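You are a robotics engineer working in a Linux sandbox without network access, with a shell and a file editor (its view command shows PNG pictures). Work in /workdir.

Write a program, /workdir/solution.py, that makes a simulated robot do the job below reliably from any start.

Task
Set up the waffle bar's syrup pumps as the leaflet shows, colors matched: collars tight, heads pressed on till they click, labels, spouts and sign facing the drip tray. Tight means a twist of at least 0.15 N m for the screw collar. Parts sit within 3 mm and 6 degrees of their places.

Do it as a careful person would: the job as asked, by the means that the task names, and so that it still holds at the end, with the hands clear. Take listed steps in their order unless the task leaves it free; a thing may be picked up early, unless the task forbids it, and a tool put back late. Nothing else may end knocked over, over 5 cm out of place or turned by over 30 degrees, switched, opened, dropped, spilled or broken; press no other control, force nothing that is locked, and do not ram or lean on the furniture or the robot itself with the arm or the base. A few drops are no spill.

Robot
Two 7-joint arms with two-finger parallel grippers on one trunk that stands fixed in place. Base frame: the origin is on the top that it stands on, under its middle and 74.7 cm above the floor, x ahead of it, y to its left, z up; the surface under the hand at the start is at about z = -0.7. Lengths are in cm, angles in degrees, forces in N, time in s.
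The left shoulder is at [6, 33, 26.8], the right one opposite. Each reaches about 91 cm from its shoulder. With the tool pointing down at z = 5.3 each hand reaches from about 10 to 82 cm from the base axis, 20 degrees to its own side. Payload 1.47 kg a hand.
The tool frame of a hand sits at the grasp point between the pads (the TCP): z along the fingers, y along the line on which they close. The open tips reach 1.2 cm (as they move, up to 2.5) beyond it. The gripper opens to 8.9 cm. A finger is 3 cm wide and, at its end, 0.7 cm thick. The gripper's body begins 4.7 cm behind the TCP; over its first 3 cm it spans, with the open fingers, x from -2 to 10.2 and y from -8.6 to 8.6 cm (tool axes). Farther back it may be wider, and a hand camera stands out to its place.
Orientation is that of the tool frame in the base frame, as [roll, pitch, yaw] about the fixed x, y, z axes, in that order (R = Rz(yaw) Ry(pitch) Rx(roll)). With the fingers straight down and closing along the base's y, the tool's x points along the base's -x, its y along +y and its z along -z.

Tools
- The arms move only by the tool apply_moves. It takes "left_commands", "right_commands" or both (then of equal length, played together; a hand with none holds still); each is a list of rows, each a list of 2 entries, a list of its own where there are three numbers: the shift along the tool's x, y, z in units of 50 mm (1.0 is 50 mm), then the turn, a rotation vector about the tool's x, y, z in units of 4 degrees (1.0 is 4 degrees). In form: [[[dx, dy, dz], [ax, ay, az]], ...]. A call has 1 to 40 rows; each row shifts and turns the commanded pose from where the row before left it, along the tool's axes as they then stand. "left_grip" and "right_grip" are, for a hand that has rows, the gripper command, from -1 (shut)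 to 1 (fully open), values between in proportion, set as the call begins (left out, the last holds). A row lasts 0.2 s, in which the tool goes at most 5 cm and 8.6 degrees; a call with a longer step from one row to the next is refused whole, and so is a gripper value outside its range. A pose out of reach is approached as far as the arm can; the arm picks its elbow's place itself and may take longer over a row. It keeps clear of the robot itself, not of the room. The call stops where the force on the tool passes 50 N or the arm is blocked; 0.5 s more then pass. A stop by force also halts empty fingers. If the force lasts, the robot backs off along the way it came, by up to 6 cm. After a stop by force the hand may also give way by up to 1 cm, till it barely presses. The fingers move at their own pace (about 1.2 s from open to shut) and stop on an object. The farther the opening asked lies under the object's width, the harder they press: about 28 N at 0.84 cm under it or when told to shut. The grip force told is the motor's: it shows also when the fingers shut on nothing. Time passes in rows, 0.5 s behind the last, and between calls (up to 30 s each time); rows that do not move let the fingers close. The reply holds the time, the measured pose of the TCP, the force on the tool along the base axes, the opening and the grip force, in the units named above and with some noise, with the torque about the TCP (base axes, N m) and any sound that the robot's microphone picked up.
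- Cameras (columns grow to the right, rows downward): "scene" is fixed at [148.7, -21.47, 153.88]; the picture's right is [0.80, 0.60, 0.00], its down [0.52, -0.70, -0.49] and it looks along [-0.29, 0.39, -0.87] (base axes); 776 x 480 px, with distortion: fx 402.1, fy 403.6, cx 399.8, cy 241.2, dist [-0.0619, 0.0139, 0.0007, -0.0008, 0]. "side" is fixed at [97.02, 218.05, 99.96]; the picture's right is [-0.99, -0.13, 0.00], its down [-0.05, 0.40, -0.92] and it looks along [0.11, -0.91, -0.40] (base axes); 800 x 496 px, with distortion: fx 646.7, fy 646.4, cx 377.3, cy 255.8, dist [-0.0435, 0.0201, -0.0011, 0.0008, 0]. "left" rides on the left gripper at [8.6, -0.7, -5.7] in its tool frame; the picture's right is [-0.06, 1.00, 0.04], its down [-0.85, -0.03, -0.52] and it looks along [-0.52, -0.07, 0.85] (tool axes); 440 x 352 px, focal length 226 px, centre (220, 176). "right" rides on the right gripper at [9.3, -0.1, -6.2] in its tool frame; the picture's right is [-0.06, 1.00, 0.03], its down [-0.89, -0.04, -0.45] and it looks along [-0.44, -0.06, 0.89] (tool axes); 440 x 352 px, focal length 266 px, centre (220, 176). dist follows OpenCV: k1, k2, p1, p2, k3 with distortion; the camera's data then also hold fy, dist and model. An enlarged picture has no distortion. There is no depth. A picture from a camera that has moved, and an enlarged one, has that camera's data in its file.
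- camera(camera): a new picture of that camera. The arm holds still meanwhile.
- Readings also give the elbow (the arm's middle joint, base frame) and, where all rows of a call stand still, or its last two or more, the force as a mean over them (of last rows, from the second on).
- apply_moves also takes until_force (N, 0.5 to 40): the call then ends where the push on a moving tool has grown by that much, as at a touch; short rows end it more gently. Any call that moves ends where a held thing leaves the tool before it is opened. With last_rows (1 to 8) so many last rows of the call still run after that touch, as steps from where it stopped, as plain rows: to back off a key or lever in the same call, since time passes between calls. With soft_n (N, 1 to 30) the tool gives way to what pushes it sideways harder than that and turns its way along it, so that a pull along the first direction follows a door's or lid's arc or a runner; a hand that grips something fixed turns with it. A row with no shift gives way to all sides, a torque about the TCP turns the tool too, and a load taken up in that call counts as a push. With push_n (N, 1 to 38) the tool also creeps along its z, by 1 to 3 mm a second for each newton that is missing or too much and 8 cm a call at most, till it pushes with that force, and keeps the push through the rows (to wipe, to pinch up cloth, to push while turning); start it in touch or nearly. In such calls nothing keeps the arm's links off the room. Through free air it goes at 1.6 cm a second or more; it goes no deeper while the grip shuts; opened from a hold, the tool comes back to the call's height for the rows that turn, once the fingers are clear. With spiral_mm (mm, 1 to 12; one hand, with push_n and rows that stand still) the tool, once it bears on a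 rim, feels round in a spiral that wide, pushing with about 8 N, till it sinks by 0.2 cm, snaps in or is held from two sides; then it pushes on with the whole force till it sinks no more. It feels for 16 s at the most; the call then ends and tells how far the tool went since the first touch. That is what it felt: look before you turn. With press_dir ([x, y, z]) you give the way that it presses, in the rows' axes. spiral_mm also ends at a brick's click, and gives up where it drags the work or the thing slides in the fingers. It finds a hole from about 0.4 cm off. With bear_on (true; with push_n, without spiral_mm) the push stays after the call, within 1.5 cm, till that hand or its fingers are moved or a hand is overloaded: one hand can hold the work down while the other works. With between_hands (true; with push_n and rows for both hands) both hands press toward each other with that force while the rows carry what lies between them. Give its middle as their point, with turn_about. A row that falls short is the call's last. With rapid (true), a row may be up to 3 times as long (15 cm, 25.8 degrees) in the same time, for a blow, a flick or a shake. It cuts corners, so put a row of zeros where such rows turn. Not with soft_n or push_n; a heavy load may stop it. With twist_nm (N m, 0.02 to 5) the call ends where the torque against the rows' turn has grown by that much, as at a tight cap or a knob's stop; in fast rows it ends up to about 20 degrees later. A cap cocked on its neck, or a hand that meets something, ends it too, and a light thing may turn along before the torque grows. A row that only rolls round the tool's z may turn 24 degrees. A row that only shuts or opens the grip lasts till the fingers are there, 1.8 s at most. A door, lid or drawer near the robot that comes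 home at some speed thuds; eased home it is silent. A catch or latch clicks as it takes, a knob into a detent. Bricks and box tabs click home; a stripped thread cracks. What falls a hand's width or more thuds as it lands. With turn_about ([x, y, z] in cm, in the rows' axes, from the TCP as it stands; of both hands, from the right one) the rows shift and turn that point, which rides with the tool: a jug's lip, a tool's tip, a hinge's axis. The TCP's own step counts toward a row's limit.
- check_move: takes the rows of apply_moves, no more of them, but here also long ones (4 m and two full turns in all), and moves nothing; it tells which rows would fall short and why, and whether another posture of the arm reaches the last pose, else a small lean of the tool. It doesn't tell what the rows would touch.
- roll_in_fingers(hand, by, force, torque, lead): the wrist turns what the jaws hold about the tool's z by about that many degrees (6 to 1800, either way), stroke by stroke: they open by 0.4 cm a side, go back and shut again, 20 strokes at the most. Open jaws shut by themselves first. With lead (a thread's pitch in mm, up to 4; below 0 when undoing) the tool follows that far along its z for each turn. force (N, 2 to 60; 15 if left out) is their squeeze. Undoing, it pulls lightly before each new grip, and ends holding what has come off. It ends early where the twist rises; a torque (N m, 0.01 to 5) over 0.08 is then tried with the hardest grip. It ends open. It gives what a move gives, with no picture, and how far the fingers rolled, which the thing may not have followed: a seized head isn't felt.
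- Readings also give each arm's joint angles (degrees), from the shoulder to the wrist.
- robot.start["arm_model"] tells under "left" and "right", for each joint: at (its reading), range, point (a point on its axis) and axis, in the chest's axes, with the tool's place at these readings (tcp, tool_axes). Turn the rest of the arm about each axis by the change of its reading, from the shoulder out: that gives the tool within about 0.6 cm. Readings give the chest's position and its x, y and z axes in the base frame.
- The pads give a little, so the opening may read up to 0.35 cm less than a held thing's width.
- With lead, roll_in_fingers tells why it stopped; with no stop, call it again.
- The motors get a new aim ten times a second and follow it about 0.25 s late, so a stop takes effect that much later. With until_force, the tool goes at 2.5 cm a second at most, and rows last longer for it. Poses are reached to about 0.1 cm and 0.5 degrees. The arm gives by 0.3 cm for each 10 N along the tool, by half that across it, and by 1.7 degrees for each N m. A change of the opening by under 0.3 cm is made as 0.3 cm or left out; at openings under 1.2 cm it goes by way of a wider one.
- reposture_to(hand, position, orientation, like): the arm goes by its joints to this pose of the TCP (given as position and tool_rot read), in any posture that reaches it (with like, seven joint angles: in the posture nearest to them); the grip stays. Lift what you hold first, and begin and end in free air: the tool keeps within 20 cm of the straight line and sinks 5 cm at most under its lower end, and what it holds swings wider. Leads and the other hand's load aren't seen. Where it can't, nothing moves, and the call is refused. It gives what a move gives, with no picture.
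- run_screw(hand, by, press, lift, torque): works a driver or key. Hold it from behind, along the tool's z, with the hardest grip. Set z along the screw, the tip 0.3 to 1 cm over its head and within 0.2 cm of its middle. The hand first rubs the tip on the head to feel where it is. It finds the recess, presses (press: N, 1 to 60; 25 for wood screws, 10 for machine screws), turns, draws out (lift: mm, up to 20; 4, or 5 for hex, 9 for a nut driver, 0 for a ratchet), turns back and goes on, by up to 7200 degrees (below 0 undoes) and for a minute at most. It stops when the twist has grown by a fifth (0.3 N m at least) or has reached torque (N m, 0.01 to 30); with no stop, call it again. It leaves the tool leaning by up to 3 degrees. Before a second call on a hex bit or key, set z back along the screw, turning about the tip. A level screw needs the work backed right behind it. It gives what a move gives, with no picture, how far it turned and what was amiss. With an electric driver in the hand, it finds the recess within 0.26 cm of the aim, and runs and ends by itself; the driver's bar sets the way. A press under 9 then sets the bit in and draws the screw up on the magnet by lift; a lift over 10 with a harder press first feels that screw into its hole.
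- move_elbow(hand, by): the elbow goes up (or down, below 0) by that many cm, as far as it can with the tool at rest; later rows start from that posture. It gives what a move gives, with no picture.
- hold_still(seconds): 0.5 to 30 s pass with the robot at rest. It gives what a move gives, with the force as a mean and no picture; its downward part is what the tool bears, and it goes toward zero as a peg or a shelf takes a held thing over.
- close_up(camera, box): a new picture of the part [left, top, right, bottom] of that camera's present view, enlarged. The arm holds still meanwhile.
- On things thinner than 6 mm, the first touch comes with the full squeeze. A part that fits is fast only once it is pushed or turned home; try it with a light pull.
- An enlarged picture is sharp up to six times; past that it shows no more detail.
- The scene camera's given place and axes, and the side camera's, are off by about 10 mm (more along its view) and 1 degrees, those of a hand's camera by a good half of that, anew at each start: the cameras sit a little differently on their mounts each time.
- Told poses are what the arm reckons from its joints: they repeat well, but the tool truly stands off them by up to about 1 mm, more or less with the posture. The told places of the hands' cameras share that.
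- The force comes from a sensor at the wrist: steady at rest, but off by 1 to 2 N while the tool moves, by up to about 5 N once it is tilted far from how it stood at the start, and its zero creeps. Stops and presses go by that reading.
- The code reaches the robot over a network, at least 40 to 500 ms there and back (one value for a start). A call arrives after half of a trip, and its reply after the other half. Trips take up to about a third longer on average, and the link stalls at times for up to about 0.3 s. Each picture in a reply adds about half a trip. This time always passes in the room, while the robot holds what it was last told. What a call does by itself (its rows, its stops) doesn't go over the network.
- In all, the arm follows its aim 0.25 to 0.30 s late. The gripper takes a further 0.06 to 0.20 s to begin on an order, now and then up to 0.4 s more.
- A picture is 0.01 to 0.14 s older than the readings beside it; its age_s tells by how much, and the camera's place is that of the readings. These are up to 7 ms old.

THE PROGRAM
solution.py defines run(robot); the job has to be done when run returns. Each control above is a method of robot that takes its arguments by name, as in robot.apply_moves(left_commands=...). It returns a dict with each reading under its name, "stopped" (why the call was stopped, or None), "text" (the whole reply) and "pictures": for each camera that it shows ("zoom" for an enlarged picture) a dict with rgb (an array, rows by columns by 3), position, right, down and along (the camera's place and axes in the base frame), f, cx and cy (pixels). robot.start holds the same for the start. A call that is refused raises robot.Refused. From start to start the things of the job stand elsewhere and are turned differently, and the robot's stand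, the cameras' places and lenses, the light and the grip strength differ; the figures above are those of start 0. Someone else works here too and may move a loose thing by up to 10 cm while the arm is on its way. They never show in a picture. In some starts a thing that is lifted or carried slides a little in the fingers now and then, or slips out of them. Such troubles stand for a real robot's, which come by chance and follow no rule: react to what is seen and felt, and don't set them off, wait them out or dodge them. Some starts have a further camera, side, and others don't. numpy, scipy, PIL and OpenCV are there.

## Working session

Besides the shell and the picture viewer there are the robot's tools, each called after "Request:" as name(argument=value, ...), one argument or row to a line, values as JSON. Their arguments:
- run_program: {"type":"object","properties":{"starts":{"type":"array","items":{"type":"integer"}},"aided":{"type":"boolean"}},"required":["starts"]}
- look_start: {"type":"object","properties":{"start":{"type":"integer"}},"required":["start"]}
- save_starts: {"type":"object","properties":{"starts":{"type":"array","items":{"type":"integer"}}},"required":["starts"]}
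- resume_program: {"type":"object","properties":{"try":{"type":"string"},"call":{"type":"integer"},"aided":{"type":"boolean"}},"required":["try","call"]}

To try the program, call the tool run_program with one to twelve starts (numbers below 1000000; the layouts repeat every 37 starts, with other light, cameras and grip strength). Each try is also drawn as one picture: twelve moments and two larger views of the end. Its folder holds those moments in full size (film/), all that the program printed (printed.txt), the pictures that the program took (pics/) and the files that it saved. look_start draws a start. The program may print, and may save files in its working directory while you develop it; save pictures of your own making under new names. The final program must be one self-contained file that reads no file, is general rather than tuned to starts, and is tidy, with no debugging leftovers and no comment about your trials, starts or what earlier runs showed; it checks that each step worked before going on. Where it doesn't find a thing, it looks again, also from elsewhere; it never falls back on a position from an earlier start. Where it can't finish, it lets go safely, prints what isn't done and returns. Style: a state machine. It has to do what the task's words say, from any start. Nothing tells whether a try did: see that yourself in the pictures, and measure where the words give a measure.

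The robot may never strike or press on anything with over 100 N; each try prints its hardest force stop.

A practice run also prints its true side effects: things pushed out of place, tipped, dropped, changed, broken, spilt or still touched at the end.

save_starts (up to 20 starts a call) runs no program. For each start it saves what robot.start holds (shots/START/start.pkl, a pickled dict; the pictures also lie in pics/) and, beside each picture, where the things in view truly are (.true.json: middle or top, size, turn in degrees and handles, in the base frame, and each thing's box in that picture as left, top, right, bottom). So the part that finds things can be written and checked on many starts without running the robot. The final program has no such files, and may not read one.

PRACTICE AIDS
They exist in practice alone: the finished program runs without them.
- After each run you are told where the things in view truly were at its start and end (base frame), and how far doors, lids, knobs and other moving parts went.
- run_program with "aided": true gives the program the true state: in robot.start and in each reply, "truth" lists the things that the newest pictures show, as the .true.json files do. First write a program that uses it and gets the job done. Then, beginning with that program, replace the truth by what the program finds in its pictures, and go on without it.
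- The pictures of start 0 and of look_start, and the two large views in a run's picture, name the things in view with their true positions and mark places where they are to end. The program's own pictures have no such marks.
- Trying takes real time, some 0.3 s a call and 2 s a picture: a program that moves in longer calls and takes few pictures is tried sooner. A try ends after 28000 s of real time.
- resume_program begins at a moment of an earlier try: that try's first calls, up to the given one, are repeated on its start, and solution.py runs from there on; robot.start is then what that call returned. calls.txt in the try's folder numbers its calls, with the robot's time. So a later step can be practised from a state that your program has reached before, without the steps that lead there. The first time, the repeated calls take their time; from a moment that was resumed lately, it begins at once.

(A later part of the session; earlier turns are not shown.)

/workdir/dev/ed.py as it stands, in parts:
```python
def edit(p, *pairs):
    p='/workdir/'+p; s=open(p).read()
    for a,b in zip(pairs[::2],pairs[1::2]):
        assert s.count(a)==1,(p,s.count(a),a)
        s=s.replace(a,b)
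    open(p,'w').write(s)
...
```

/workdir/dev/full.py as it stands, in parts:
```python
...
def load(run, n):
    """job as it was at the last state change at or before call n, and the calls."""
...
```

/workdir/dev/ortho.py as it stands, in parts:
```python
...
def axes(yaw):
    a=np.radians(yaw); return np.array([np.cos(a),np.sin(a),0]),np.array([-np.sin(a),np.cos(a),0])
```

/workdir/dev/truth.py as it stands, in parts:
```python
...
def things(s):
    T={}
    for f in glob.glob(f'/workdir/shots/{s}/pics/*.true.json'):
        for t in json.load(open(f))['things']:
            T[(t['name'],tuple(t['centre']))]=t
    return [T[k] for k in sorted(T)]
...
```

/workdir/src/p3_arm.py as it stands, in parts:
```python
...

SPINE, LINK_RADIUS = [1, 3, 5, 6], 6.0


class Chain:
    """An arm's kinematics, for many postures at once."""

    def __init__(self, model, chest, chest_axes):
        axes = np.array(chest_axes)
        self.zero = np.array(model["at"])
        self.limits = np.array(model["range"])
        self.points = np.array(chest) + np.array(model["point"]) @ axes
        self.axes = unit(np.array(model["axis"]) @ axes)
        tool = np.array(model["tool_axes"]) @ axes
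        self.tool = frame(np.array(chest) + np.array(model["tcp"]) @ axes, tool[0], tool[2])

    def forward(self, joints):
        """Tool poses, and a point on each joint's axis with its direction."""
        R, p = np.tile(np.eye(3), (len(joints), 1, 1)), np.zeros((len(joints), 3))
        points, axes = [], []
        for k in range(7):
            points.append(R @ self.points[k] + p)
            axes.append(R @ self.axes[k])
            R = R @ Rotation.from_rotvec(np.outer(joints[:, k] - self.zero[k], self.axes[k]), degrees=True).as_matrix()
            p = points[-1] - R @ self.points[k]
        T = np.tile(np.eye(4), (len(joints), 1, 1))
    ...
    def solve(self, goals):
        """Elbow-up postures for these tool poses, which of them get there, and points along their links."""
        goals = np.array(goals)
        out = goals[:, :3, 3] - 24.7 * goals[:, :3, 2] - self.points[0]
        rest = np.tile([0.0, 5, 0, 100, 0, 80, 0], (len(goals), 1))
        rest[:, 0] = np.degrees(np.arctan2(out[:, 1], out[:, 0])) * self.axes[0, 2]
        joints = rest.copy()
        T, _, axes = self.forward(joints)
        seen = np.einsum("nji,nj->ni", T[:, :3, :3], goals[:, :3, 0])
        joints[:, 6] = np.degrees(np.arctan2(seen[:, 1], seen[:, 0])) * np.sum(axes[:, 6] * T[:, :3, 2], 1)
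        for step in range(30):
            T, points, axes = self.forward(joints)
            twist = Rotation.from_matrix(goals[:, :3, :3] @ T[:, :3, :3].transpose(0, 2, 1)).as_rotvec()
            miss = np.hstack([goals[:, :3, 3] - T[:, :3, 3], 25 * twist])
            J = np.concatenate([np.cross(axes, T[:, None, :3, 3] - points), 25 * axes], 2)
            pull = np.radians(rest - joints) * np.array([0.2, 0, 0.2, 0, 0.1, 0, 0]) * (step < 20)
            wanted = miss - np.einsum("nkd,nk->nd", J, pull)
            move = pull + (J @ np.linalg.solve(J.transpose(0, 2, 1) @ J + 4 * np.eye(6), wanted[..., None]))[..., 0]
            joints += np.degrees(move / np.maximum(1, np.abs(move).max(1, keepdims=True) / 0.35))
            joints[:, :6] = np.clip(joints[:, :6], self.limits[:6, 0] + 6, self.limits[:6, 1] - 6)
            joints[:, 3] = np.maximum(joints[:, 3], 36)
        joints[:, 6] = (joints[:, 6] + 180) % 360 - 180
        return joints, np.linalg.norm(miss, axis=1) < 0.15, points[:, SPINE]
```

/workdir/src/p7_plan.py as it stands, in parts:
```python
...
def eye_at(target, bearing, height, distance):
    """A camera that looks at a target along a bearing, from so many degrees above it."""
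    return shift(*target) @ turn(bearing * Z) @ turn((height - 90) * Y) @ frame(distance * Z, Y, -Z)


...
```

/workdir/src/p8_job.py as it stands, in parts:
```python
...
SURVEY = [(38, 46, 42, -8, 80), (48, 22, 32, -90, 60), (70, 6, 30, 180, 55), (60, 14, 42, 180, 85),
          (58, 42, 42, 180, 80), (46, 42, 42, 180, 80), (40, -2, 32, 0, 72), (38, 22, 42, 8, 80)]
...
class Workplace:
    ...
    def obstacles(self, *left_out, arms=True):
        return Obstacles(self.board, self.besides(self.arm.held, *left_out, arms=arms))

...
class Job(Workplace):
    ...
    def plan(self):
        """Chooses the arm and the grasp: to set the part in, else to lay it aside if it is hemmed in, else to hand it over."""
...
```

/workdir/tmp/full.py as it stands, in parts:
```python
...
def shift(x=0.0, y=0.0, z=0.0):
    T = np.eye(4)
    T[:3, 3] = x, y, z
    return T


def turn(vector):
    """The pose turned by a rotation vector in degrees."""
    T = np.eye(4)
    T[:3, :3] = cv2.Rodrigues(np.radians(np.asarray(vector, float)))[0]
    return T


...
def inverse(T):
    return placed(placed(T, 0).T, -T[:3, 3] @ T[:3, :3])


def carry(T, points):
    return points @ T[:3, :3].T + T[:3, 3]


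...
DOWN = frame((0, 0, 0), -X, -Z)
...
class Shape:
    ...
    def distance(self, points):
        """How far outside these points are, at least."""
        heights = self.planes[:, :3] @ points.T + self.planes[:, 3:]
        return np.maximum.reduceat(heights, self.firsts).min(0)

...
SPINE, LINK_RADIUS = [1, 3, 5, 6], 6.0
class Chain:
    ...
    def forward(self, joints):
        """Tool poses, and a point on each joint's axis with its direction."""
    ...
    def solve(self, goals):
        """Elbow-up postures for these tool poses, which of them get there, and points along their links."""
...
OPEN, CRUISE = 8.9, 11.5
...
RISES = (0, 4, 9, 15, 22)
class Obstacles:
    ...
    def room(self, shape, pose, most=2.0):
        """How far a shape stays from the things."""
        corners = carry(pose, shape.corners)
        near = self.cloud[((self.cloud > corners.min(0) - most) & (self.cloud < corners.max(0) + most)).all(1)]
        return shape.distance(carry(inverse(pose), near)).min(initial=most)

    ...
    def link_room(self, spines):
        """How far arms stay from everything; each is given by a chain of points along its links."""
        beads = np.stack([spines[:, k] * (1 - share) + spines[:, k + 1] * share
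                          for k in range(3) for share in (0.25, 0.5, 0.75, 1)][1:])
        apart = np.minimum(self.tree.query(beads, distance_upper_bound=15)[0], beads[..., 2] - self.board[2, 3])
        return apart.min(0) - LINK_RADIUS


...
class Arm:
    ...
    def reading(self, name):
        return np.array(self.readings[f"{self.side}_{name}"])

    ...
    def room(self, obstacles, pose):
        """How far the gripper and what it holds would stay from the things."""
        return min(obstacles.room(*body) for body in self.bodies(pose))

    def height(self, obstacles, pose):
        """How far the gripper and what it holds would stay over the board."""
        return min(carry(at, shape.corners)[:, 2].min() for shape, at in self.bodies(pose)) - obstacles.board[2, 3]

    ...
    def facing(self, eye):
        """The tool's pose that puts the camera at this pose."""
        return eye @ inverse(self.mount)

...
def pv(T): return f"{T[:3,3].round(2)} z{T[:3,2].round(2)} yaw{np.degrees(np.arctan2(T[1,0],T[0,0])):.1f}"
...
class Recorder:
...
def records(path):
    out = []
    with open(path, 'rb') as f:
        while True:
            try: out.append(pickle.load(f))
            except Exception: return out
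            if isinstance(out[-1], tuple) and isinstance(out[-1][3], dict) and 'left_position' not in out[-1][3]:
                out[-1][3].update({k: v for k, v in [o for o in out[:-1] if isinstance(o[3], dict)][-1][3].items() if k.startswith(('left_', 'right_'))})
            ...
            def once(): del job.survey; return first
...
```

```bash
cd /workdir && grep -n -i "leant" runs/026*/trace.txt | cut -c1-400; head -8 runs/026_start166/trace.txt | cut -c1-400; echo; grep -n -B6 -A2 -i "leant" runs/026_start167/trace.txt | cut -c1-300
```

```text
runs/026_start166/trace.txt:2:   1    !l repos 0  [35.99, 58.05, 29.99] [179.9, -0.1, 90.2] F [-0.1, -0.2, 0.5] w 8.88 {'the left upper arm leant on something, up to 4 N': ''}
runs/026_start167/trace.txt:32:  31    !l repos 0  [47.32, -2.16, 24.42] [-178.1, -10.9, -178.0] F [-0.2, 0.2, -0.4] w 8.89 {'the left upper arm leant on something, up to 5 N': ''}
   0 == survey [None] right 0s
   1    !l repos 0  [35.99, 58.05, 29.99] [179.9, -0.1, 90.2] F [-0.1, -0.2, 0.5] w 8.88 {'the left upper arm leant on something, up to 4 N': ''}
   2    .r repos 0  [45.27, -45.05, 33.4] [178.9, -16.9, -168.6] F [0.1, 0.0, -0.1] w 8.88 
   3    .pic right
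   4    .r repos 0  [48.05, -12.14, 26.41] [179.9, 2.9, -87.0] F [-0.1, -0.3, 0.1] w 8.88 
   5    .pic right
   6    .r repos 0  [59.7, -5.93, 25.2] [180.0, 8.0, 3.3] F [-0.1, 0.0, -0.2] w 8.88 
   7    .pic right

26-  25    .l repos 0  [54.59, 14.11, 33.0] [-178.8, -24.0, 2.2] F [0.1, -0.2, 0.0] w 8.89 
27-  26    .pic left
28-  27    .l repos 0  [51.73, 42.12, 33.48] [-178.4, -19.1, 2.4] F [-0.1, 0.1, 0.0] w 8.89 
29-  28    .pic left
30-  29    .l repos 0  [39.78, 42.05, 33.51] [-178.4, -19.3, 2.3] F [0.1, -0.2, 0.3] w 8.89 
31-  30    .pic left
32:  31    !l repos 0  [47.32, -2.16, 24.42] [-178.1, -10.9, -178.0] F [-0.2, 0.2, -0.4] w 8.89 {'the left upper arm leant on something, up to 5 N': ''}
33-  32    .pic left
34-  33    .l repos 0  [44.14, 22.89, 33.43] [-178.5, -18.8, -169.6] F [-0.1, 0.1, -0.7] w 8.89 
```

```bash
cd /workdir && cat dev/wrap.py
```

```text
# ================= DEV WRAPPER (not part of the final program) =================
import pickle, os, sys, time, traceback, copy
np.set_printoptions(precision=2, suppress=True, linewidth=220)
MID = dict(caddy=(3.75,-3.85,1.9), tray=(0,0,.9), grate=(0,0,.7), sign=(0,0,5), crock=(0,0,4.5), barrel=(0,0,5.1), collar=(0,0,.8), head=(0,-2,1.25), leaflet=(0,0,13.25))
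class Dev: fits = []; n = 0; out = None; truth = {}; job = None; t0 = time.time(); pics = 0
def log(*a):
    print(f'{Dev.n:4d}', *a, file=Dev.out or sys.stdout, flush=True)
def pv(T): return f"{T[:3,3].round(2)} z{T[:3,2].round(2)} yaw{np.degrees(np.arctan2(T[1,0],T[0,0])):.1f}"
def terr(name, pose):
    m = carry(pose, np.array(MID[name], float))
    ts = [t for t in Dev.truth.values() if t['name'].split()[-1] == name]
    if not ts: return ''
    t = min(ts, key=lambda t: np.linalg.norm(m - t['centre']))
    return f"ERR{(m - t['centre']).round(2)} tilt {angle(pose[:3,2], Z):.1f}/{t['tilt']} yaw {t['yaw']}"
class Recorder:
    def __init__(self, robot):
        self._r, self.start, self.Refused = robot, robot.start, robot.Refused
        self._k = 0; self._dump(('start', {}, robot.start))
    def _dump(self, item):
        name, kw, r = item
        if isinstance(r, dict):
            self._rd = {**self.__dict__.get('_rd', {}), **{k: v for k, v in r.items() if k.startswith(('left_', 'right_'))}}; r = {**self._rd, **r}
        if isinstance(r, dict) and r.get('pictures'):
            r = dict(r); r['pictures'] = {k: {**p, 'rgb': cv2.imencode('.jpg', np.ascontiguousarray(p['rgb']), [cv2.IMWRITE_JPEG_QUALITY, 98, cv2.IMWRITE_JPEG_SAMPLING_FACTOR, cv2.IMWRITE_JPEG_SAMPLING_FACTOR_444])[1]} for k, p in r['pictures'].items()}
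        with open('calls.pkl', 'ab') as f: pickle.dump((Dev.n, name, kw, r), f)
    def __getattr__(self, name):
        if name.startswith('_'): raise AttributeError(name)
        def call(**kw):
            Dev.n += 1
            opts = {k: (np.round(v, 2).tolist() if not isinstance(v, str) else v) for k, v in kw.items() if 'commands' not in k and k not in ('box', 'like', 'camera', 'hand', 'position', 'orientation')}
            try: r = getattr(self._r, name)(**kw)
            except self.Refused as e:
                log('   REFUSED', name, opts, np.round(kw.get('position', 0), 1), np.round(kw.get('like', 0)), e); self._dump((name, kw, str(e))); raise
            self._dump((name, kw, r))
            if name == 'close_up':
                Dev.pics += 1; Dev.truth = dict(enumerate(r.get('truth') or []))
                log('   .pic', kw['camera'])
            else:
                side = kw.get('hand') or ('left' if 'left_commands' in kw else 'right')
                extra = {k: v for k, v in r.items() if k not in ('pictures','text','truth','t','chest position','chest axes','arm_model') and not k.startswith(('left_','right_')) and 'joints allow' not in k and v is not None and k != 'stops so far'}
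                extra = {k: (v.split('hand): ')[-1].split('; the comm')[0].replace('the force on the tool changed by as much as was asked', 'TOUCH') if isinstance(v, str) else v) for k, v in extra.items() if not k.startswith('stopped in')}
                if name != 'check_move': log('   ' + ('!' if extra or set(opts) - {side + '_grip', 'until_force'} else '.') + side[0], name[:5], len(kw.get(side + '_commands', [])), opts or '', r.get(side + '_position'), r.get(side + '_tool_rot'), 'F', r.get(side + '_force'), 'w', r.get(side + '_gripper_width'), extra or '')
            return r
        return call
def snapshot(job, name):
    st = dict(name=name, n=Dev.n)
    shapes = {id(k.shape): n for n, k in KINDS.items()}; shapes[id(HOLDERS)] = 'holders'
    class P(pickle.Pickler):
        def persistent_id(self, o):
            if isinstance(o, Shape) and id(o) in shapes: return ('shape', shapes[id(o)])
            if o is job.robot: return ('robot', 0)
            if o is job.arms[0].readings: return ('readings', 0)
            if isinstance(o, View): return ('view', (getattr(o, 'n', 0), job.arms[1].lens is o.lens))
            if isinstance(o, Fitting): return ('fitting', [n for n, f in FITTINGS.items() if f is o][0])
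    import types; m = sys.modules.setdefault(Arm.__module__, types.ModuleType(Arm.__module__)); m.__dict__.update({k: globals()[k] for k in ('Thing','Lens','Arm','Chain','Place','Grasp','Shape','Imprint')})
    import io; b = io.BytesIO(); P(b).dump(job.__dict__); st['job'] = b.getvalue()
    with open('states.pkl', 'ab') as f: pickle.dump(st, f)
def records(path):
    out = []
    with open(path, 'rb') as f:
        while True:
            try: out.append(pickle.load(f))
            except Exception: return out
            if isinstance(out[-1], tuple) and isinstance(out[-1][3], dict) and 'left_position' not in out[-1][3]:
                out[-1][3].update({k: v for k, v in [o for o in out[:-1] if isinstance(o[3], dict)][-1][3].items() if k.startswith(('left_', 'right_'))})
def decode(r):
    if isinstance(r, dict) and r.get('pictures'):
        r = dict(r); r['pictures'] = {k: {**p, 'rgb': cv2.imdecode(p['rgb'], 1)} for k, p in r['pictures'].items()}
    return r
def view_of(rec, arm):
    n, name, kw, r = rec; r = decode(r); side = kw['camera']
    v = View(r['pictures']['zoom'], arm.lens, arm.mount, r[side+'_gripper_width']); v.n = n; v.truth = r.get('truth'); return v
def restore(folder, n, robot, readings):
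    import io
    st = [s for s in records(folder + '/states.pkl') if s['n'] <= n]
    st = [s for s in st if s['n'] == st[-1]['n']][0]
    calls = {c[0]: c for c in records(folder + '/calls.pkl')}; views = []
    class U(pickle.Unpickler):
        def find_class(self, module, name):
            return globals()[name] if name in ('Thing','Lens','Arm','Chain','Place','Grasp','Shape','Imprint') else super().find_class(module, name)
        def persistent_load(self, p):
            k, v = p
            if k == 'view':
                if v[0] not in calls: return None
                views.append((View.__new__(View), v)); return views[-1][0]
            return {'shape': lambda: HOLDERS if v == 'holders' else KINDS[v].shape, 'robot': lambda: robot, 'readings': lambda: readings, 'fitting': lambda: FITTINGS[v]}[k]()
    job = Job.__new__(Job); job.__dict__.update(U(io.BytesIO(st['job'])).load())
    for v, (k, left) in views: v.__dict__.update(view_of(calls[k], job.arms[int(left)]).__dict__)
    Dev.job = job
    return job, st
def spy(owner, name, after):
    f = owner[name] if isinstance(owner, dict) else getattr(owner, name)
    def g(*a, **k):
        t = time.process_time(); r = f(*a, **k); after(r, time.process_time() - t, *a, **k); return r
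    if isinstance(owner, dict): owner[name] = g
    else: setattr(owner, name, g)
def state_spy(name):
    f = getattr(Job, name)
    def g(self):
        log(f'== {name} [{self.place and self.place.title}] {self.arm.side} {time.time() - Dev.t0:.0f}s')
        if Dev.out: snapshot(self, name)
        try: return f(self)
        except Trouble as e: log('TROUBLE', e); raise
        except Exception as e: log('TROUBLE EXC', traceback.format_exc()); raise
    setattr(Job, name, g)
for _n in 'survey read_labels choose seek trace locate plan pick carry_over insert tighten press check recover finish hand_over put_down inspect take_stock aim_spout'.split():
    if hasattr(Job, _n): state_spy(_n)
def _search(r, t, name, colour, *a, **k):
    d = distinct(r)[:4]
    log(' search', name, colour or '', [round(float(s), 2) for s, _ in d], pv(r[0][1]) if r else '', terr(name, r[0][1]) if r else '', f'{t:.1f}s')
spy(globals(), 'search', _search)
spy(globals(), 'plan_pick', lambda r, t, arm, part, *a: log(' plan_pick', arm.side, f'{r[0]:.1f}', r[1] and pv(part.pose @ r[1].pose), r[2], f'{t:.1f}s'))
spy(globals(), 'marked_way', lambda r, t, *a: log(' marked', pv(r[0]), r[1]))
spy(Arm, 'shoot', lambda r, t, *a: setattr(r, 'n', Dev.n))
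spy(Arm, 'travel', lambda r, t, *a: t > 3 and log(' slow travel', f'{t:.1f}s'))
spy(Job, 'refine', lambda r, t, self, part, *a: log(' refine', part.name, pv(part.pose), terr(part.name, part.pose)))
spy(Job, 'review_hold', lambda r, t, self, *a: log(' hold', 'SLID' if r else '', Dev.fits[-1], max(Dev.fits[-28:-1]), 'vs grasp', (self.arm.hold @ self.grasp.pose)[:3,3].round(2), turn_between(np.eye(4), self.arm.hold @ self.grasp.pose).round(1), terr(self.arm.held.name, self.arm.held.pose)))
spy(Job, 'above_seat', lambda r, t, *a: log(' above', round(r, 2)))
spy(Place, 'misfit', lambda r, t, *a: log(' misfit', np.round(r, 2)))
def _fit(r, t, shape, pose, views, *a, **k):
    who = sys._getframe(2).f_code.co_name
    if who == '<genexpr>': who = sys._getframe(3).f_code.co_name
    if who in ('slide', 'trial'): Dev.fits = Dev.fits[-30:] + [round(float(r[1]), 2)]
    elif who == 'follow_caddy': log('   caddy', len(views), f'share {r[1]:.2f}', (r[0] - pose)[:2,3].round(2), f'{gap(pose, r[0])[1]:.1f} stray {CADDY.stray(pose, r[0]):.2f}', terr('caddy', r[0]))
    elif who not in ('search', 'refine'): log('   fit', who, len(views), f'share {r[1]:.2f}', (carry(r[0], shape.middle) - carry(pose, shape.middle)).round(2), f'{gap(pose, r[0])[1]:.1f}')
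spy(globals(), 'fit', _fit)
def run(robot):
    Dev.out = open('trace.txt', 'w')
    if RESUME: Dev.n = RESUME[1]
    robot = Recorder(robot)
    try:
        if RESUME:
            job, st = restore('/workdir/runs/' + RESUME[0], RESUME[1], robot, dict(robot.start))
            first = getattr(job, RESUME[2] if len(RESUME) > 2 else st['name'])
            def once(): del job.survey; return first
            job.survey = once
        else: job = Job(robot)
        Dev.job = job
        job.run()
    except Exception:
        log(traceback.format_exc()); print(traceback.format_exc()[-600:])
    import resource
    print(f'mem {resource.getrusage(0).ru_maxrss // 1024} calls {Dev.n} pics {Dev.pics} real {time.time() - Dev.t0:.0f}s cpu {time.process_time():.0f}s')
```

```bash
cd /workdir && cat > dev/t_x.py <<'E'
from dev.full import *
import glob
for run,ns in (('026_start166',(0,1)),('026_start167',(29,31)),('026_start165',(0,1,29,31))):
    calls={c[0]:c for c in records('/workdir/runs/'+run+'/calls.pkl') if c[0]<40}
    for n in ns:
        c=calls[n]; r=c[3]
        print(run,n,c[1],{k:np.round(v,1).tolist() if k!='hand' else v for k,v in (c[2] or {}).items()}, r['left_joint angles'], r['left_elbow'], r['t'])
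        if n==0: print(r['arm_model']['left']['range'], r['left_position'], r['right_position'])
    print(calls[ns[-1]][3]['text'][:900])
E
python -m dev.t_x; grep -l leant runs/0{18,19,2}*/trace.txt
```

```text
026_start166 0 start {} [71.8, -34.5, -57.9, 126.0, -29.6, 76.1, -153.1] [5.8, 48.0, 52.49] 0.0
[[-175.0, 175.0], [-116.0, 118.0], [-175.0, 175.0], [-3.0, 181.0], [-175.0, 175.0], [-95.0, 178.0], [-175.0, 175.0]] [45.35, 32.19, 26.11] [43.35, -33.04, 26.15]
026_start166 1 reposture_to {'hand': 'left', 'position': [36.0, 58.0, 30.0], 'like': [-39.8, -17.2, -0.0, 122.6, 0.0, 74.5, 50.2], 'orientation': [180.0, 0.0, 90.0]} [-38.7, -17.2, -0.9, 122.7, -0.3, 74.4, 50.7] [3.1, 30.81, 56.3] 4.9
t: 4.9
left_position: [35.99, 58.05, 29.99]
left_tool_rot: [179.9, -0.1, 90.2]
left_force: [-0.1, -0.2, 0.5]
left_moment: [0.03, -0.01, 0.0]
left_gripper_width: 8.88
left_gripper_force: 0.0
left_joint angles: [-38.7, -17.2, -0.9, 122.7, -0.3, 74.4, 50.7]
left_elbow: [3.1, 30.81, 56.3]
right_position: [43.35, -33.03, 26.14]
right_tool_rot: [-179.9, 0.1, 179.9]
right_force: [-0.1, -0.1, 0.1]
right_moment: [0.01, -0.01, 0.0]
right_gripper_width: 8.88
right_gripper_force: 0.0
right_joint angles: [83.3, -55.4, -59.1, 127.4, -45.1, 89.4, -139.5]
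right_elbow: [7.79, -56.0, 45.59]
the left upper arm leant on something, up to 4 N
chest position: [0.01, -0.0, 26.79]
chest axes: [[1.0, 0.0, 0.0], [0.0, 1.0, 0.0], [0.0, 0.0, 1.0]]
026_start167 29 reposture_to {'hand': 'left', 'position': [39.8, 42.0, 33.5], 'like': [-16.5, -41.0, -0.3, 140.5, 3.4, 61.7, -15.4], 'orientation': [-178.4, -19.1, 2.2]} [-15.8, -41.2, -0.8, 140.6, 2.9, 61.5, -14.9] [-8.8, 28.88, 52.3] 44.3
026_start167 31 reposture_to {'hand': 'left', 'position': [47.3, -2.0, 24.4], 'like': [36.0, 19.5, 0.9, 88.2, 8.3, 79.9, -142.9], 'orientation': [-178.1, -11.1, -177.9]} [32.6, 19.6, 5.1, 88.1, 6.8, 79.6, -141.9] [18.2, 24.61, 52.58] 47.8
t: 47.8
left_position: [47.32, -2.16, 24.42]
left_tool_rot: [-178.1, -10.9, -178.0]
left_force: [-0.2, 0.2, -0.4]
left_moment: [-0.03, -0.02, 0.01]
left_gripper_width: 8.89
left_gripper_force: 0.0
left_joint angles: [32.6, 19.6, 5.1, 88.1, 6.8, 79.6, -141.9]
left_elbow: [18.2, 24.61, 52.58]
right_position: [36.03, -58.07, 30.05]
right_tool_rot: [179.9, -0.1, 90.0]
right_force: [-0.2, -0.1, -0.1]
right_moment: [0.01, -0.02, 0.0]
right_gripper_width: 8.89
right_gripper_force: 0.0
right_joint angles: [-37.5, -17.0, -2.1, 122.4, -0.5, 74.6, -129.4]
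right_elbow: [3.0, -31.0, 56.4]
the left upper arm leant on something, up to 5 N
chest position: [0.01, 0.0, 26.8]
chest axes: [[1.0, -0.0001, 0.0], [0.0001, 1.0, 0.0], [0.0, 0.0, 1.0]]
026_start165 0 start {} [44.1, -23.9, -10.1, 125.8, -4.2, 77.8, -144.3] [1.49, 38.59, 55.7] 0.0
[[-175.0, 175.0], [-116.0, 118.0], [-175.0, 175.0], [-3.0, 181.0], [-175.0, 175.0], [-95.0, 178.0], [-175.0, 175.0]] [36.53, 14.13, 31.34] [43.69, -15.26, 27.92]
026_start165 1 reposture_to {'hand': 'left', 'position': [36.0, 58.0, 30.0], 'like': [-39.8, -17.1, -0.0, 122.6, 0.0, 74.5, 50.2], 'orientation': [180.0, 0.0, 90.0]} [-38.1, -17.4, -1.6, 122.9, -0.3, 74.3, 50.5] [3.01, 30.79, 56.31] 4.8
026_start165 29 reposture_to {'hand': 'left', 'position': [39.6, 42.1, 33.4], 'like': [-18.1, -39.5, -0.5, 139.0, 6.3, 64.0, -23.6], 'orientation': [-179.5, -17.7, -3.2]} [-18.0, -39.6, -0.5, 139.1, 6.1, 63.9, -23.3] [-7.9, 28.51, 52.7] 58.1
026_start165 31 reposture_to {'hand': 'left', 'position': [47.5, -2.1, 24.3], 'like': [37.3, 20.5, 0.6, 86.6, 5.4, 80.9, -146.4], 'orientation': [-180.0, -9.7, 176.9]} [35.5, 20.8, 2.7, 86.1, 4.8, 81.2, -146.2] [18.31, 23.89, 52.3] 62.4
t: 62.4
left_position: [47.62, -2.14, 24.38]
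left_tool_rot: [-179.9, -9.9, 176.7]
left_force: [0.0, 0.0, 0.5]
left_moment: [0.01, 0.01, 0.03]
left_gripper_width: 8.89
left_gripper_force: 0.0
left_joint angles: [35.5, 20.8, 2.7, 86.1, 4.8, 81.2, -146.2]
left_elbow: [18.31, 23.89, 52.3]
right_position: [36.06, -57.94, 29.99]
right_tool_rot: [180.0, 0.1, 90.2]
right_force: [0.1, -0.1, 0.0]
right_moment: [0.02, 0.0, 0.0]
right_gripper_width: 8.89
right_gripper_force: 0.0
right_joint angles: [-36.9, -17.2, -2.4, 122.7, -0.8, 74.4, -129.1]
right_elbow: [2.92, -31.0, 56.29]
chest position: [-0.02, -0.01, 26.8]
chest axes: [[1.0, -0.0001, 0.0], [0.0001, 1.0, 0.0], [0.0, 0.0, 1.0]]
runs/018_start0/trace.txt
runs/022_start112/trace.txt
runs/026_start166/trace.txt
runs/026_start167/trace.txtgrep: runs/019*/trace.txt: No such file or directory
```

```bash
cd /workdir && grep -n -B2 "leant" runs/022_start112/trace.txt runs/018_start0/trace.txt | cut -c1-250; ls runs/026_start166 runs/026_start166/film; ls runs/026_start166/pics | head -5; ls shots/18/pics; head -5 runs/026_start166/calls.txt | cut -c1-400; grep -n " 31" runs/026_start167/calls.txt | head -2 | cut -c1-400
```

```text
runs/022_start112/trace.txt-1-   0 == survey [None] right 0s
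runs/022_start112/trace.txt:2:   1    !l repos 0  [36.0, 58.01, 30.02] [-179.9, 0.1, -89.9] F [0.0, 0.0, 0.2] w 8.88 {'the left upper arm leant on something, up to 5 N': ''}
--
runs/018_start0/trace.txt-7-   6    .r apply 8  [44.98, -21.17, 33.49] [177.0, -16.5, -176.2] F [0.4, -0.1, 0.3] w 8.88 
runs/018_start0/trace.txt-8-   7    .pic right
runs/018_start0/trace.txt:9:   8    !r apply 9  [48.19, 1.55, 25.12] [178.5, -8.0, -177.0] F [0.2, -0.1, 0.2] w 8.88 {'stopped': 'stopped in row 9 (right hand): the arm was blocked; the commanded pose is now the measured one', 'right hand out of reac
runs/026_start166:
calls.pkl
calls.txt
film
film.png
pics
printed.txt
solution.py
states.pkl
trace.txt

runs/026_start166/film:
00_0s.png
01_42s.png
02_112s.png
03_172s.png
04_244s.png
05_342s.png
06_474s.png
07_656s.png
08_931s.png
09_1138s.png
10_1328s.png
11_1485s.png
000_left.json
000_left.png
000_right.json
000_right.png
000_scene.json
000_left.json
000_left.png
000_left.true.json
000_right.json
000_right.png
000_right.true.json
000_scene.json
000_scene.png
000_scene.true.json
000_side.json
000_side.png
000_side.true.json
1 4.9 s reposture_to
2 11.5 s reposture_to
3 11.6 s close_up
4 13.6 s reposture_to
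5 13.8 s close_up
18:18 31.0 s reposture_to
153:153 310.8 s reposture_to
```

```bash
cd /workdir && python -c "
import cv2,numpy as np
a=cv2.imread('shots/18/pics/000_side.png'); b=cv2.imread('runs/026_start166/pics/000_scene.png')
b=cv2.copyMakeBorder(b,0,a.shape[0]-b.shape[0],0,0,0)
cv2.imwrite('tmp/m.png',np.hstack([a,b]))"
```

```text
(no output)
```

View /workdir/tmp/m.png

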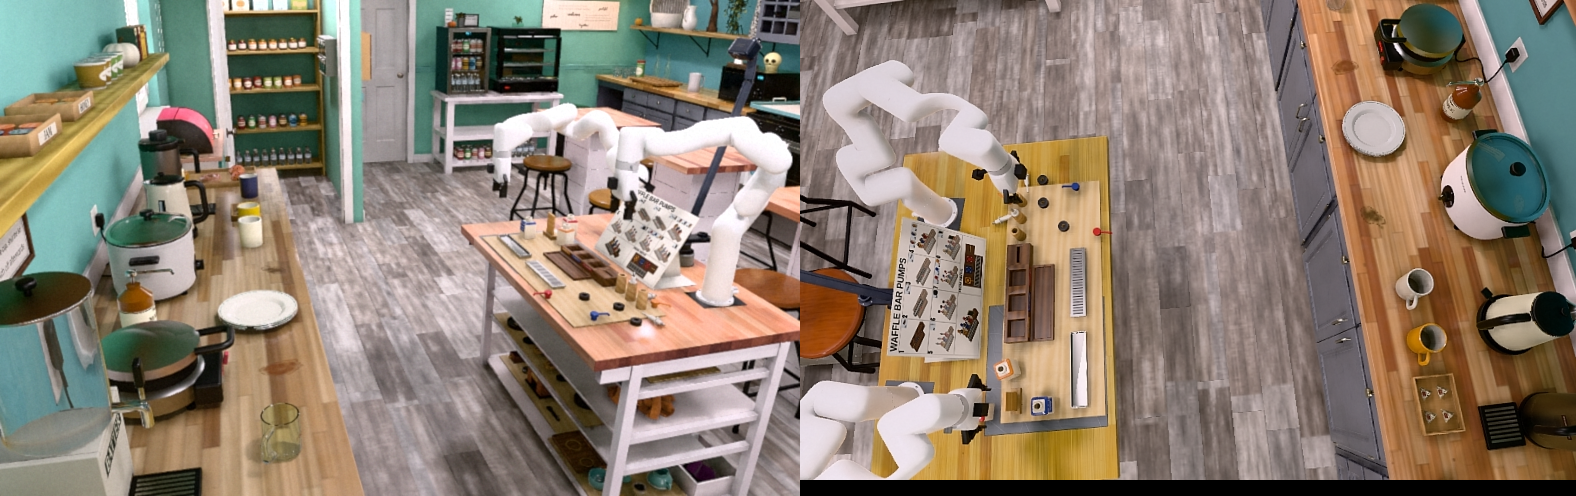

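```bash
cd /workdir && cat dev/truth.py && cat > dev/t_x.py <<'E'
from dev.full import *
from dev.truth import things
import glob
for s in range(37):
    ts=[t for t in things(s) if 'leaflet' in t['name']] if isinstance(things(s),list) else [t for t in things(s).values() if 'leaflet' in t['name']]
    if not ts: print(s,'-'); continue
    t=ts[0]
    print(s,t['centre'],t['size'],t['yaw'],t.get('tilt'))
for run in sorted(glob.glob('/workdir/runs/026*')):
    calls=records(run+'/calls.pkl')
    out=[];last=None
    for c in calls:
        if isinstance(c[3],dict):
            for t in c[3].get('truth') or []:
                if 'leaflet' in t['name']:
                    k=np.r_[t['centre'],t['yaw']]
                    if last is None or np.abs(k-last).max()>0.15: out.append((c[0],k.tolist())); last=k
    print(run[-3:],int(run[-3:])%37,out)
E
python -m dev.t_x
```

```text
import json,glob,pickle,numpy as np
def things(s):
    T={}
    for f in glob.glob(f'/workdir/shots/{s}/pics/*.true.json'):
        for t in json.load(open(f))['things']:
            T[(t['name'],tuple(t['centre']))]=t
    return [T[k] for k in sorted(T)]
def start(s): return pickle.load(open(f'/workdir/shots/{s}/start.pkl','rb'))
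0 -
1 -
2 -
3 -
4 -
5 [20.6, -0.5, 12.4] [42.0, 19.3, 26.5] 82.0 0
6 -
7 [19.5, -2.3, 12.8] [42.0, 19.3, 26.5] 91.0 0
8 [23.5, 12.0, 12.4] [42.0, 19.3, 26.5] 83.0 0
9 -
10 -
11 [17.4, -1.3, 12.6] [42.0, 19.3, 26.5] 89.0 0
12 [22.5, -0.3, 12.5] [42.0, 19.3, 26.5] 97.0 0
13 -
14 -
15 [19.1, 1.1, 13.0] [42.0, 19.3, 26.5] 98.0 0
16 [22.7, -9.8, 13.0] [42.0, 19.3, 26.5] 92.0 0
17 -
18 -
19 -
20 -
21 [18.9, 3.9, 12.6] [42.0, 19.3, 26.5] 79.0 0
22 [20.8, 1.0, 12.9] [42.0, 19.3, 26.5] 82.0 0
23 [20.6, -2.4, 13.0] [42.0, 19.3, 26.5] 90.0 0
24 -
25 -
26 [22.4, 0.4, 12.9] [42.0, 19.3, 26.5] 83.0 0
27 -
28 -
29 [24.5, 10.0, 12.4] [42.0, 19.3, 26.5] 90.0 0
30 [25.6, -5.5, 13.2] [42.0, 19.3, 26.5] 93.0 0
31 -
32 [20.5, 0.8, 13.1] [42.0, 19.3, 26.5] 92.0 0
33 -
34 -
35 -
36 [21.2, 6.7, 12.4] [42.0, 19.3, 26.5] 87.0 0
149 1 [(109, [19.3, 3.1, 12.3, 85.0])]
150 2 [(107, [20.8, 5.4, 12.9, 88.0]), (494, [20.9, 5.4, 12.9, 87.0]), (610, [21.4, 5.7, 12.9, 86.0])]
151 3 [(115, [19.3, 1.9, 13.2, 86.0])]
156 8 [(0, [23.5, 12.0, 12.4, 83.0])]
158 10 [(16, [23.0, 4.9, 13.0, 94.0])]
162 14 [(0, [21.1, 5.0, 13.2, 83.0])]
165 17 [(121, [20.6, -3.4, 12.4, 94.0])]
166 18 [(262, [20.3, 2.2, 13.2, 89.0]), (325, [20.3, 2.2, 13.2, 88.0])]
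167 19 [(16, [17.6, 0.0, 12.6, 100.0]), (180, [16.2, 0.2, 12.6, 103.0])]
175 27 [(33, [22.8, 7.5, 13.0, 93.0]), (367, [23.2, 7.7, 13.0, 92.0])]
176 28 [(0, [21.4, -5.8, 13.2, 93.0])]
182 34 [(16, [19.9, 1.0, 13.0, 92.0])]
```

```bash
cd /workdir
grep -h "search leaflet" runs/026*/trace.txt | cut -c1-200; sed -n '/ 224 == pick/,+3p' runs/026_start165/trace.txt | cut -c1-250; grep -n "plan_pick" runs/026_start165/trace.txt | tail -8 | cut -c1-200;  grep -n -B3 "no free way" runs/026_start156/trace.txt runs/026_start182/trace.txt | cut -c1-230
```

```text
  34  search leaflet  [1.44, 0.9, 0.87, 0.77] [19.14  3.1  -0.64] z[-0.  0.  1.] yaw84.5  6.7s
  34  search leaflet  [1.4, 0.6, 0.59, 0.58] [20.68  5.46 -0.1 ] z[-0.  0.  1.] yaw87.5  5.8s
  34  search leaflet  [1.59, 0.9, 0.76, 0.53] [19.19  1.98  0.14] z[-0. -0.  1.] yaw85.7  5.5s
  34  search leaflet  [1.35, 0.74, 0.73, 0.71] [23.37 12.1  -0.52] z[-0. -0.  1.] yaw82.8  6.5s
  34  search leaflet  [1.49, 0.82, 0.73, 0.64] [22.9   4.84 -0.03] z[-0. -0.  1.] yaw93.7  6.5s
  34  search leaflet  [1.58, 0.72, 0.72, 0.65] [21.04  4.97  0.23] z[-0.  0.  1.] yaw83.3  6.7s
  34  search leaflet  [0.92, 0.74, 0.71, 0.64] [19.07 -2.77 -0.88] z[-0. -0.  1.] yaw89.9  6.5s
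  34  search leaflet  [1.52, 0.82, 0.76, 0.68] [20.23  2.19  0.28] z[-0. -0.  1.] yaw88.5  6.7s
  34  search leaflet  [1.37, 0.75, 0.72, 0.72] [17.47  0.02 -0.35] z[-0. -0.  1.] yaw99.6  5.9s
  34  search leaflet  [1.44, 0.64, 0.6, 0.59] [22.75  7.48  0.09] z[-0. -0.  1.] yaw93.0 ERR[-0.05 -0.02  0.34] tilt 0.0/0 yaw 93.0 6.7s
  76  search leaflet  [1.31, 0.59, 0.56, 0.54] [22.74  7.49  0.06] z[-0.  0.  1.] yaw92.9 ERR[-0.06 -0.01  0.31] tilt 0.0/0 yaw 93.0 6.3s
  34  search leaflet  [1.61, 0.75, 0.72, 0.6] [21.25 -5.82  0.25] z[-0.  0.  1.] yaw93.1  6.6s
  34  search leaflet  [1.45, 0.81, 0.61, 0.57] [19.73  1.07  0.03] z[-0.  0.  1.] yaw92.0  6.6s
446: 250  plan_pick left 4.4 [37.84 23.07  3.02] z[ 0.33 -0.38 -0.87] yaw-13.8 3.6 6.4s
503: 286  plan_pick left 3.3 [62.21 13.43  2.82] z[ 0.01  0.59 -0.8 ] yaw87.9 3.6 3.2s
558: 320  plan_pick left 21.0 [73.91 27.83  3.28] z[-0.11 -0.25 -0.96] yaw-2.5 3.6 0.6s
577: 329  plan_pick left 23.9 [73.9  27.81  3.29] z[-0.11 -0.25 -0.96] yaw-2.8 3.6 0.6s
596: 338  plan_pick left 26.9 [73.91 27.83  3.28] z[-0.11 -0.25 -0.96] yaw-2.7 3.6 0.5s
615: 347  plan_pick left 29.8 [73.89 27.81  3.28] z[-0.11 -0.25 -0.96] yaw-2.8 3.6 0.6s
634: 356  plan_pick left 33.0 [73.91 27.82  3.27] z[-0.11 -0.25 -0.96] yaw-2.6 3.6 0.6s
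653: 365  plan_pick left 35.9 [73.9  27.81  3.29] z[-0.11 -0.25 -0.96] yaw-2.8 3.6 0.5s
runs/026_start156/trace.txt-423- 245  plan_pick left 8.6 [67.67 51.94  2.3 ] z[-0.19 -0.13 -0.97] yaw35.1 3.6 1.8s
runs/026_start156/trace.txt-424- 245 == pick [blue pump's barrel] left 873s
runs/026_start156/trace.txt-425- 246    .l apply 1 {'left_grip': 0.12} [67.04, 48.05, 14.06] [176.2, 8.8, -18.8] F [-0.8, 0.1, -0.6] w 4.96 
runs/026_start156/trace.txt:426: 246 TROUBLE the left arm has no free way
--
runs/026_start156/trace.txt-442- 254  plan_pick left 11.6 [67.67 51.95  2.29] z[-0.19 -0.13 -0.97] yaw35.0 3.6 1.9s
runs/026_start156/trace.txt-443- 254 == pick [blue pump's barrel] left 892s
runs/026_start156/trace.txt-444- 255    .l apply 1 {'left_grip': 0.12} [60.44, 56.76, 14.87] [176.4, 20.7, 121.2] F [-1.1, 0.3, -0.2] w 4.96 
runs/026_start156/trace.txt:445: 255 TROUBLE the left arm has no free way
--
runs/026_start156/trace.txt-516- 297  plan_pick left 5.3 [56.24 62.08  2.33] z[-0.3  -0.31 -0.9 ] yaw46.9 3.6 2.4s
runs/026_start156/trace.txt-517- 297 == pick [red pump's barrel] left 996s
runs/026_start156/trace.txt-518- 298    .l apply 1 {'left_grip': 0.12} [45.57, 61.89, 15.18] [176.4, 20.7, 160.9] F [-0.2, 0.2, -0.8] w 5.0 
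runs/026_start156/trace.txt:519: 298 TROUBLE the left arm has no free way
--
runs/026_start182/trace.txt-1035- 652    caddy 1 share 0.66 [-0.04 -0.09] 0.2 stray 0.16 ERR[-0.11 -0.09  0.02] tilt 0.0/0 yaw 88.0
runs/026_start182/trace.txt-1036- 653    .pic right
runs/026_start182/trace.txt-1037- 653  hold SLID 0.65 0.8 vs grasp [-0.3   0.01  0.42] [ 0.1  9.  -0.1] ERR[-0.01  0.01  1.46] tilt 9.2/4 yaw 88.0
runs/026_start182/trace.txt:1038: 653 TROUBLE the right arm has no free way
```

```bash
cd /workdir && cat > dev/t_route.py <<'E'
"""python -m dev.t_route RUN n: why pick has no route"""
from dev.full import *
run,n=sys.argv[1],int(sys.argv[2])
job,calls,st=load(run,n)
print(st['name'],st['n'])
if st['name']=='plan':
    job.use=lambda arm: setattr(job,'arm',arm); job.plan()
arm,part,grasp=job.arm,job.place.part,job.grasp
print('part',pv(part.pose),'aside',job.aside)
hover = grasp.pose @ shift(z=min(carry(inverse(grasp.pose), part.shape.corners)[:, 2].min(), 0) - 4)
goal=part.pose@hover; ob=job.obstacles()
for nm,pose in (('aim',arm.aim),('goal',goal)):
    print(nm,pv(pose))
    ends=[shift(z=max(CRUISE - arm.height(ob, pose), 0) + rise) @ pose for rise in RISES]
    j,r,_=arm.chain.solve(ends)
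    for e,jj,rr in zip(ends,j,r): print('  ',e[2,3].round(1),jj.round(),rr,round(arm.room(ob,e),1))
    if nm=='aim': j0=j[0]
print(arm.reading('joint angles'))
poses, points, _ = arm.chain.forward(np.linspace(j0, j[0], 12))
print(np.round([arm.height(ob,p) for p in poses],1), np.round([arm.room(ob,p) for p in poses],1), ob.link_room(points[:,SPINE]).round(1))
E
export OMP_NUM_THREADS=1; (python -m dev.t_route 026_start165 320; python -m dev.t_route 026_start156 245) > tmp/a.txt 2>&1 & python -m dev.t_route 026_start156 297 > tmp/b.txt 2>&1; wait; cat tmp/a.txt tmp/b.txt
```

```text
plan 320
part [65.1  27.19  0.26] z[0.99 0.02 0.15] yaw-178.6 aside False
aim [72.43 29.54 14.12] z[-0.11 -0.1  -0.99] yaw37.0
   14.1 [ 0. 52.  1. 52.  5. 81. 37.] True 2.0
   18.1 [ 0. 53.  1. 45.  5. 88. 38.] True 2.0
   23.1 [ 0. 57.  2. 36.  4. 99. 39.] False 2.0
   29.1 [ -0.  59.   4.  36.   3. 113.  40.] False 2.0
   36.1 [  2.  99.  13.  36.  24. 172.  75.] False 2.0
goal [74.35 28.84  7.13] z[-0.11 -0.25 -0.96] yaw-2.5
   13.9 [-3. 63.  5. 36. 11. 89. -3.] False 2.0
   17.9 [-3. 63.  6. 36.  9. 95. -2.] False 2.0
   22.9 [ -4.  63.   9.  36.   7. 104.   0.] False 2.0
   28.9 [ -3.  66.  11.  36.   6. 123.   4.] False 2.0
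   35.9 [ 18. 112.  68.  36. 103. 172. 161.] False 2.0
[ 0.2 52.2  1.5 52.7  4.8 81.  37.1]
[12.9 12.7 12.5 12.2 12.  11.8 11.6 11.4 11.1 10.9 10.7 10.6] [2. 2. 2. 2. 2. 2. 2. 2. 2. 2. 2. 2.] [1.9 1.8 1.8 1.8 1.7 1.7 1.7 1.7 1.6 1.6 1.6 1.6]
plan 245
part [60.19 46.72  0.33] z[0.82 0.57 0.03] yaw-133.7 aside False
aim [67.07 48.08 14.03] z[-0.16 -0.01 -0.99] yaw-19.1
   14.0 [-13.  45.  -0.  64.  -1.  80. -32.] True 2.0
   18.0 [-13.  45.  -0.  59.  -1.  86. -32.] True 2.0
   23.0 [-13.  46.  -0.  48.  -1.  95. -32.] True 2.0
   29.0 [-13.  53.  -1.  36.  -1. 110. -33.] False 2.0
   36.0 [-14.  92.  -2.  36.  -2. 172. -35.] False 2.0
goal [68.44 52.46  6.19] z[-0.19 -0.13 -0.97] yaw35.1
   12.9 [-19.  63.   1.  36.   3.  95.  17.] False 2.0
   16.9 [-19.  63.   2.  36.   2. 102.  17.] False 2.0
   21.9 [-19.  64.   2.  36.   2. 112.  18.] False 2.0
   27.9 [-18.  84.   4.  36.   1. 160.  20.] False 2.0
   34.9 [-21. 110.  24.  36.  66. 172. 110.] False 2.0
[-12.6  45.4  -1.3  63.9  -0.6  80.2 -32.3]
[12.4 12.3 12.1 12.  11.9 11.7 11.6 11.4 11.3 11.1 11.  10.7] [2. 2. 2. 2. 2. 2. 2. 2. 2. 2. 2. 2.] [2.6 2.5 2.4 2.4 2.3 2.2 2.  1.7 1.4 1.1 0.9 0.7]
plan 297
part [49.78 55.26 -0.54] z[0.68 0.72 0.16] yaw-130.7 aside False
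aim [45.54 61.93 15.21] z[ 0.35 -0.05 -0.93] yaw161.0
   15.2 [-43.   2.   2. 132.  28.  35.  99.] True 2.0
   19.2 [-43.  -2.   1. 130.  25.  41. 103.] True 2.0
   24.2 [-43.  -6.   1. 126.  22.  49. 107.] True 2.0
   30.2 [-43.  -8.   0. 119.  19.  58. 110.] True 2.0
   37.2 [-43.  -9.  -0. 108.  18.  69. 114.] True 2.0
goal [57.46 63.33  5.93] z[-0.3  -0.31 -0.9 ] yaw46.9
   13.1 [-34.  62.   2.  37.   5. 107.  15.] True 2.0
   17.1 [-34.  63.   3.  36.   4. 114.  15.] False 2.0
   22.1 [-34.  64.   4.  36.   3. 125.  17.] False 2.0
   28.1 [-31. 100.  24.  36.  10. 172.  46.] False 2.0
   35.1 [   4.  107.  109.   36.  134.  167. -113.] False 2.0
[-38.3   2.   -2.3 132.6  28.7  34.8  98.9]
[13.5 14.  14.3 14.5 14.6 14.4 14.2 13.8 13.4 12.7 12.1 11.5] [2. 2. 2. 2. 2. 2. 2. 2. 2. 2. 2. 2.] [6.6 6.2 5.7 5.1 4.5 3.9 3.3 2.8 2.3 2.  1.8 1.6]
```

```bash
cd /workdir && cp -r src old/src_v2_run026 && python - <<'E'
from dev.ed import *
edit('src/p3_arm.py',
'''SPINE, LINK_RADIUS = [1, 3, 5, 6], 6.0
''','''SPINE, LINK_RADIUS = [1, 3, 5, 6], 6.0
''',
'''    """An arm's kinematics, for many postures at once."""
''','''    """An arm's kinematics, for many postures at once.

    The shoulder's housing stands out inward; with the first joint under the angle named shy it may brush something.
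    """
''',
'''tool[0], tool[2])

''','''tool[0], tool[2])
        self.shy = 24.0

    def mind(self, thing):
        """Sets how far the shoulder can turn outward before its housing gets to a thing."""
        angles = np.arange(24, -91, -3)
        housings = self.points[0] + [turn(each * self.axes[0])[:3, 1] * -8.5 * np.sign(self.points[0, 1]) for each in angles]
        clear = thing.shape.distance(carry(inverse(thing.pose), housings)) > LINK_RADIUS
        self.shy = float(angles[max(np.cumprod(clear).sum() - 1, 0)])

''',
'''        rest[:, 0] = np.degrees(np.arctan2(out[:, 1], out[:, 0])) * self.axes[0, 2]
''','''        bearing = np.degrees(np.arctan2(out[:, 1], out[:, 0])) * self.axes[0, 2]
        rest[:, 0] = np.maximum(bearing, self.shy + 3)
        rest[:, 2] = bearing - rest[:, 0]
        springs = np.where(rest[:, 2:3] < 0, [0.8, 0, 0, 0, 0, 0, 0], [0.2, 0, 0.2, 0, 0.1, 0, 0])
''',
'''np.array([0.2, 0, 0.2, 0, 0.1, 0, 0]) * (step < 20)''','''springs * (step < 20)''')
E
cat > dev/t_x.py <<'E'
from dev.full import *
job,calls,st=load('026_start167',60)
for arm in job.arms:
    c=arm.chain; print(c.points[:3],c.axes[:3])
    leaf=[t for t in job.things if t.name=='leaflet'][0]
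    poses=[arm.facing(eye_at((x, (y + 0) * arm.outward, z), (bearing) * arm.outward, height, 0)) for x,y,z,bearing,height in SURVEY]
    poses+=[shift(36, 58 * arm.outward, z) @ turn(spin * Z) @ DOWN for z in (30, 40) for spin in (-90, 90)]
    poses+=[shift(x, y * arm.outward, 3) @ DOWN for x in (30,45,60,68) for y in (20,40,60)]
    j,r,sp=c.solve(poses); c.shy=-99; j2,r2,_=c.solve(poses)
    if arm.side=='left':
        for p,a,b,s,a2,b2 in zip(poses,j,r,sp,j2,r2): print(p[:3,3].round(),a.round(),b,s[1].round(),a2.round(),b2)
    c.mind(leaf); print(c.shy)
E
python -m dev.t_x
```

```text
[[  6.01 -33.    26.8 ]
 [  6.01 -33.    26.8 ]
 [ 10.32 -49.6   50.56]] [[ 0.    0.    1.  ]
 [-0.97 -0.25  0.  ]
 [ 0.15 -0.57  0.81]]Traceback (most recent call last):
  File "<frozen runpy>", line 203, in _run_module_as_main
  File "<frozen runpy>", line 88, in _run_code
  File "/workdir/dev/t_x.py", line 9, in <module>
    j,r,sp=c.solve(poses); c.shy=-99; j2,r2,_=c.solve(poses)
           ~~~~~~~^^^^^^^
  File "/workdir/tmp/full.py", line 305, in solve
    rest[:, 0] = np.maximum(bearing, self.shy + 3)
                                     ^^^^^^^^
AttributeError: 'Chain' object has no attribute 'shy'
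```

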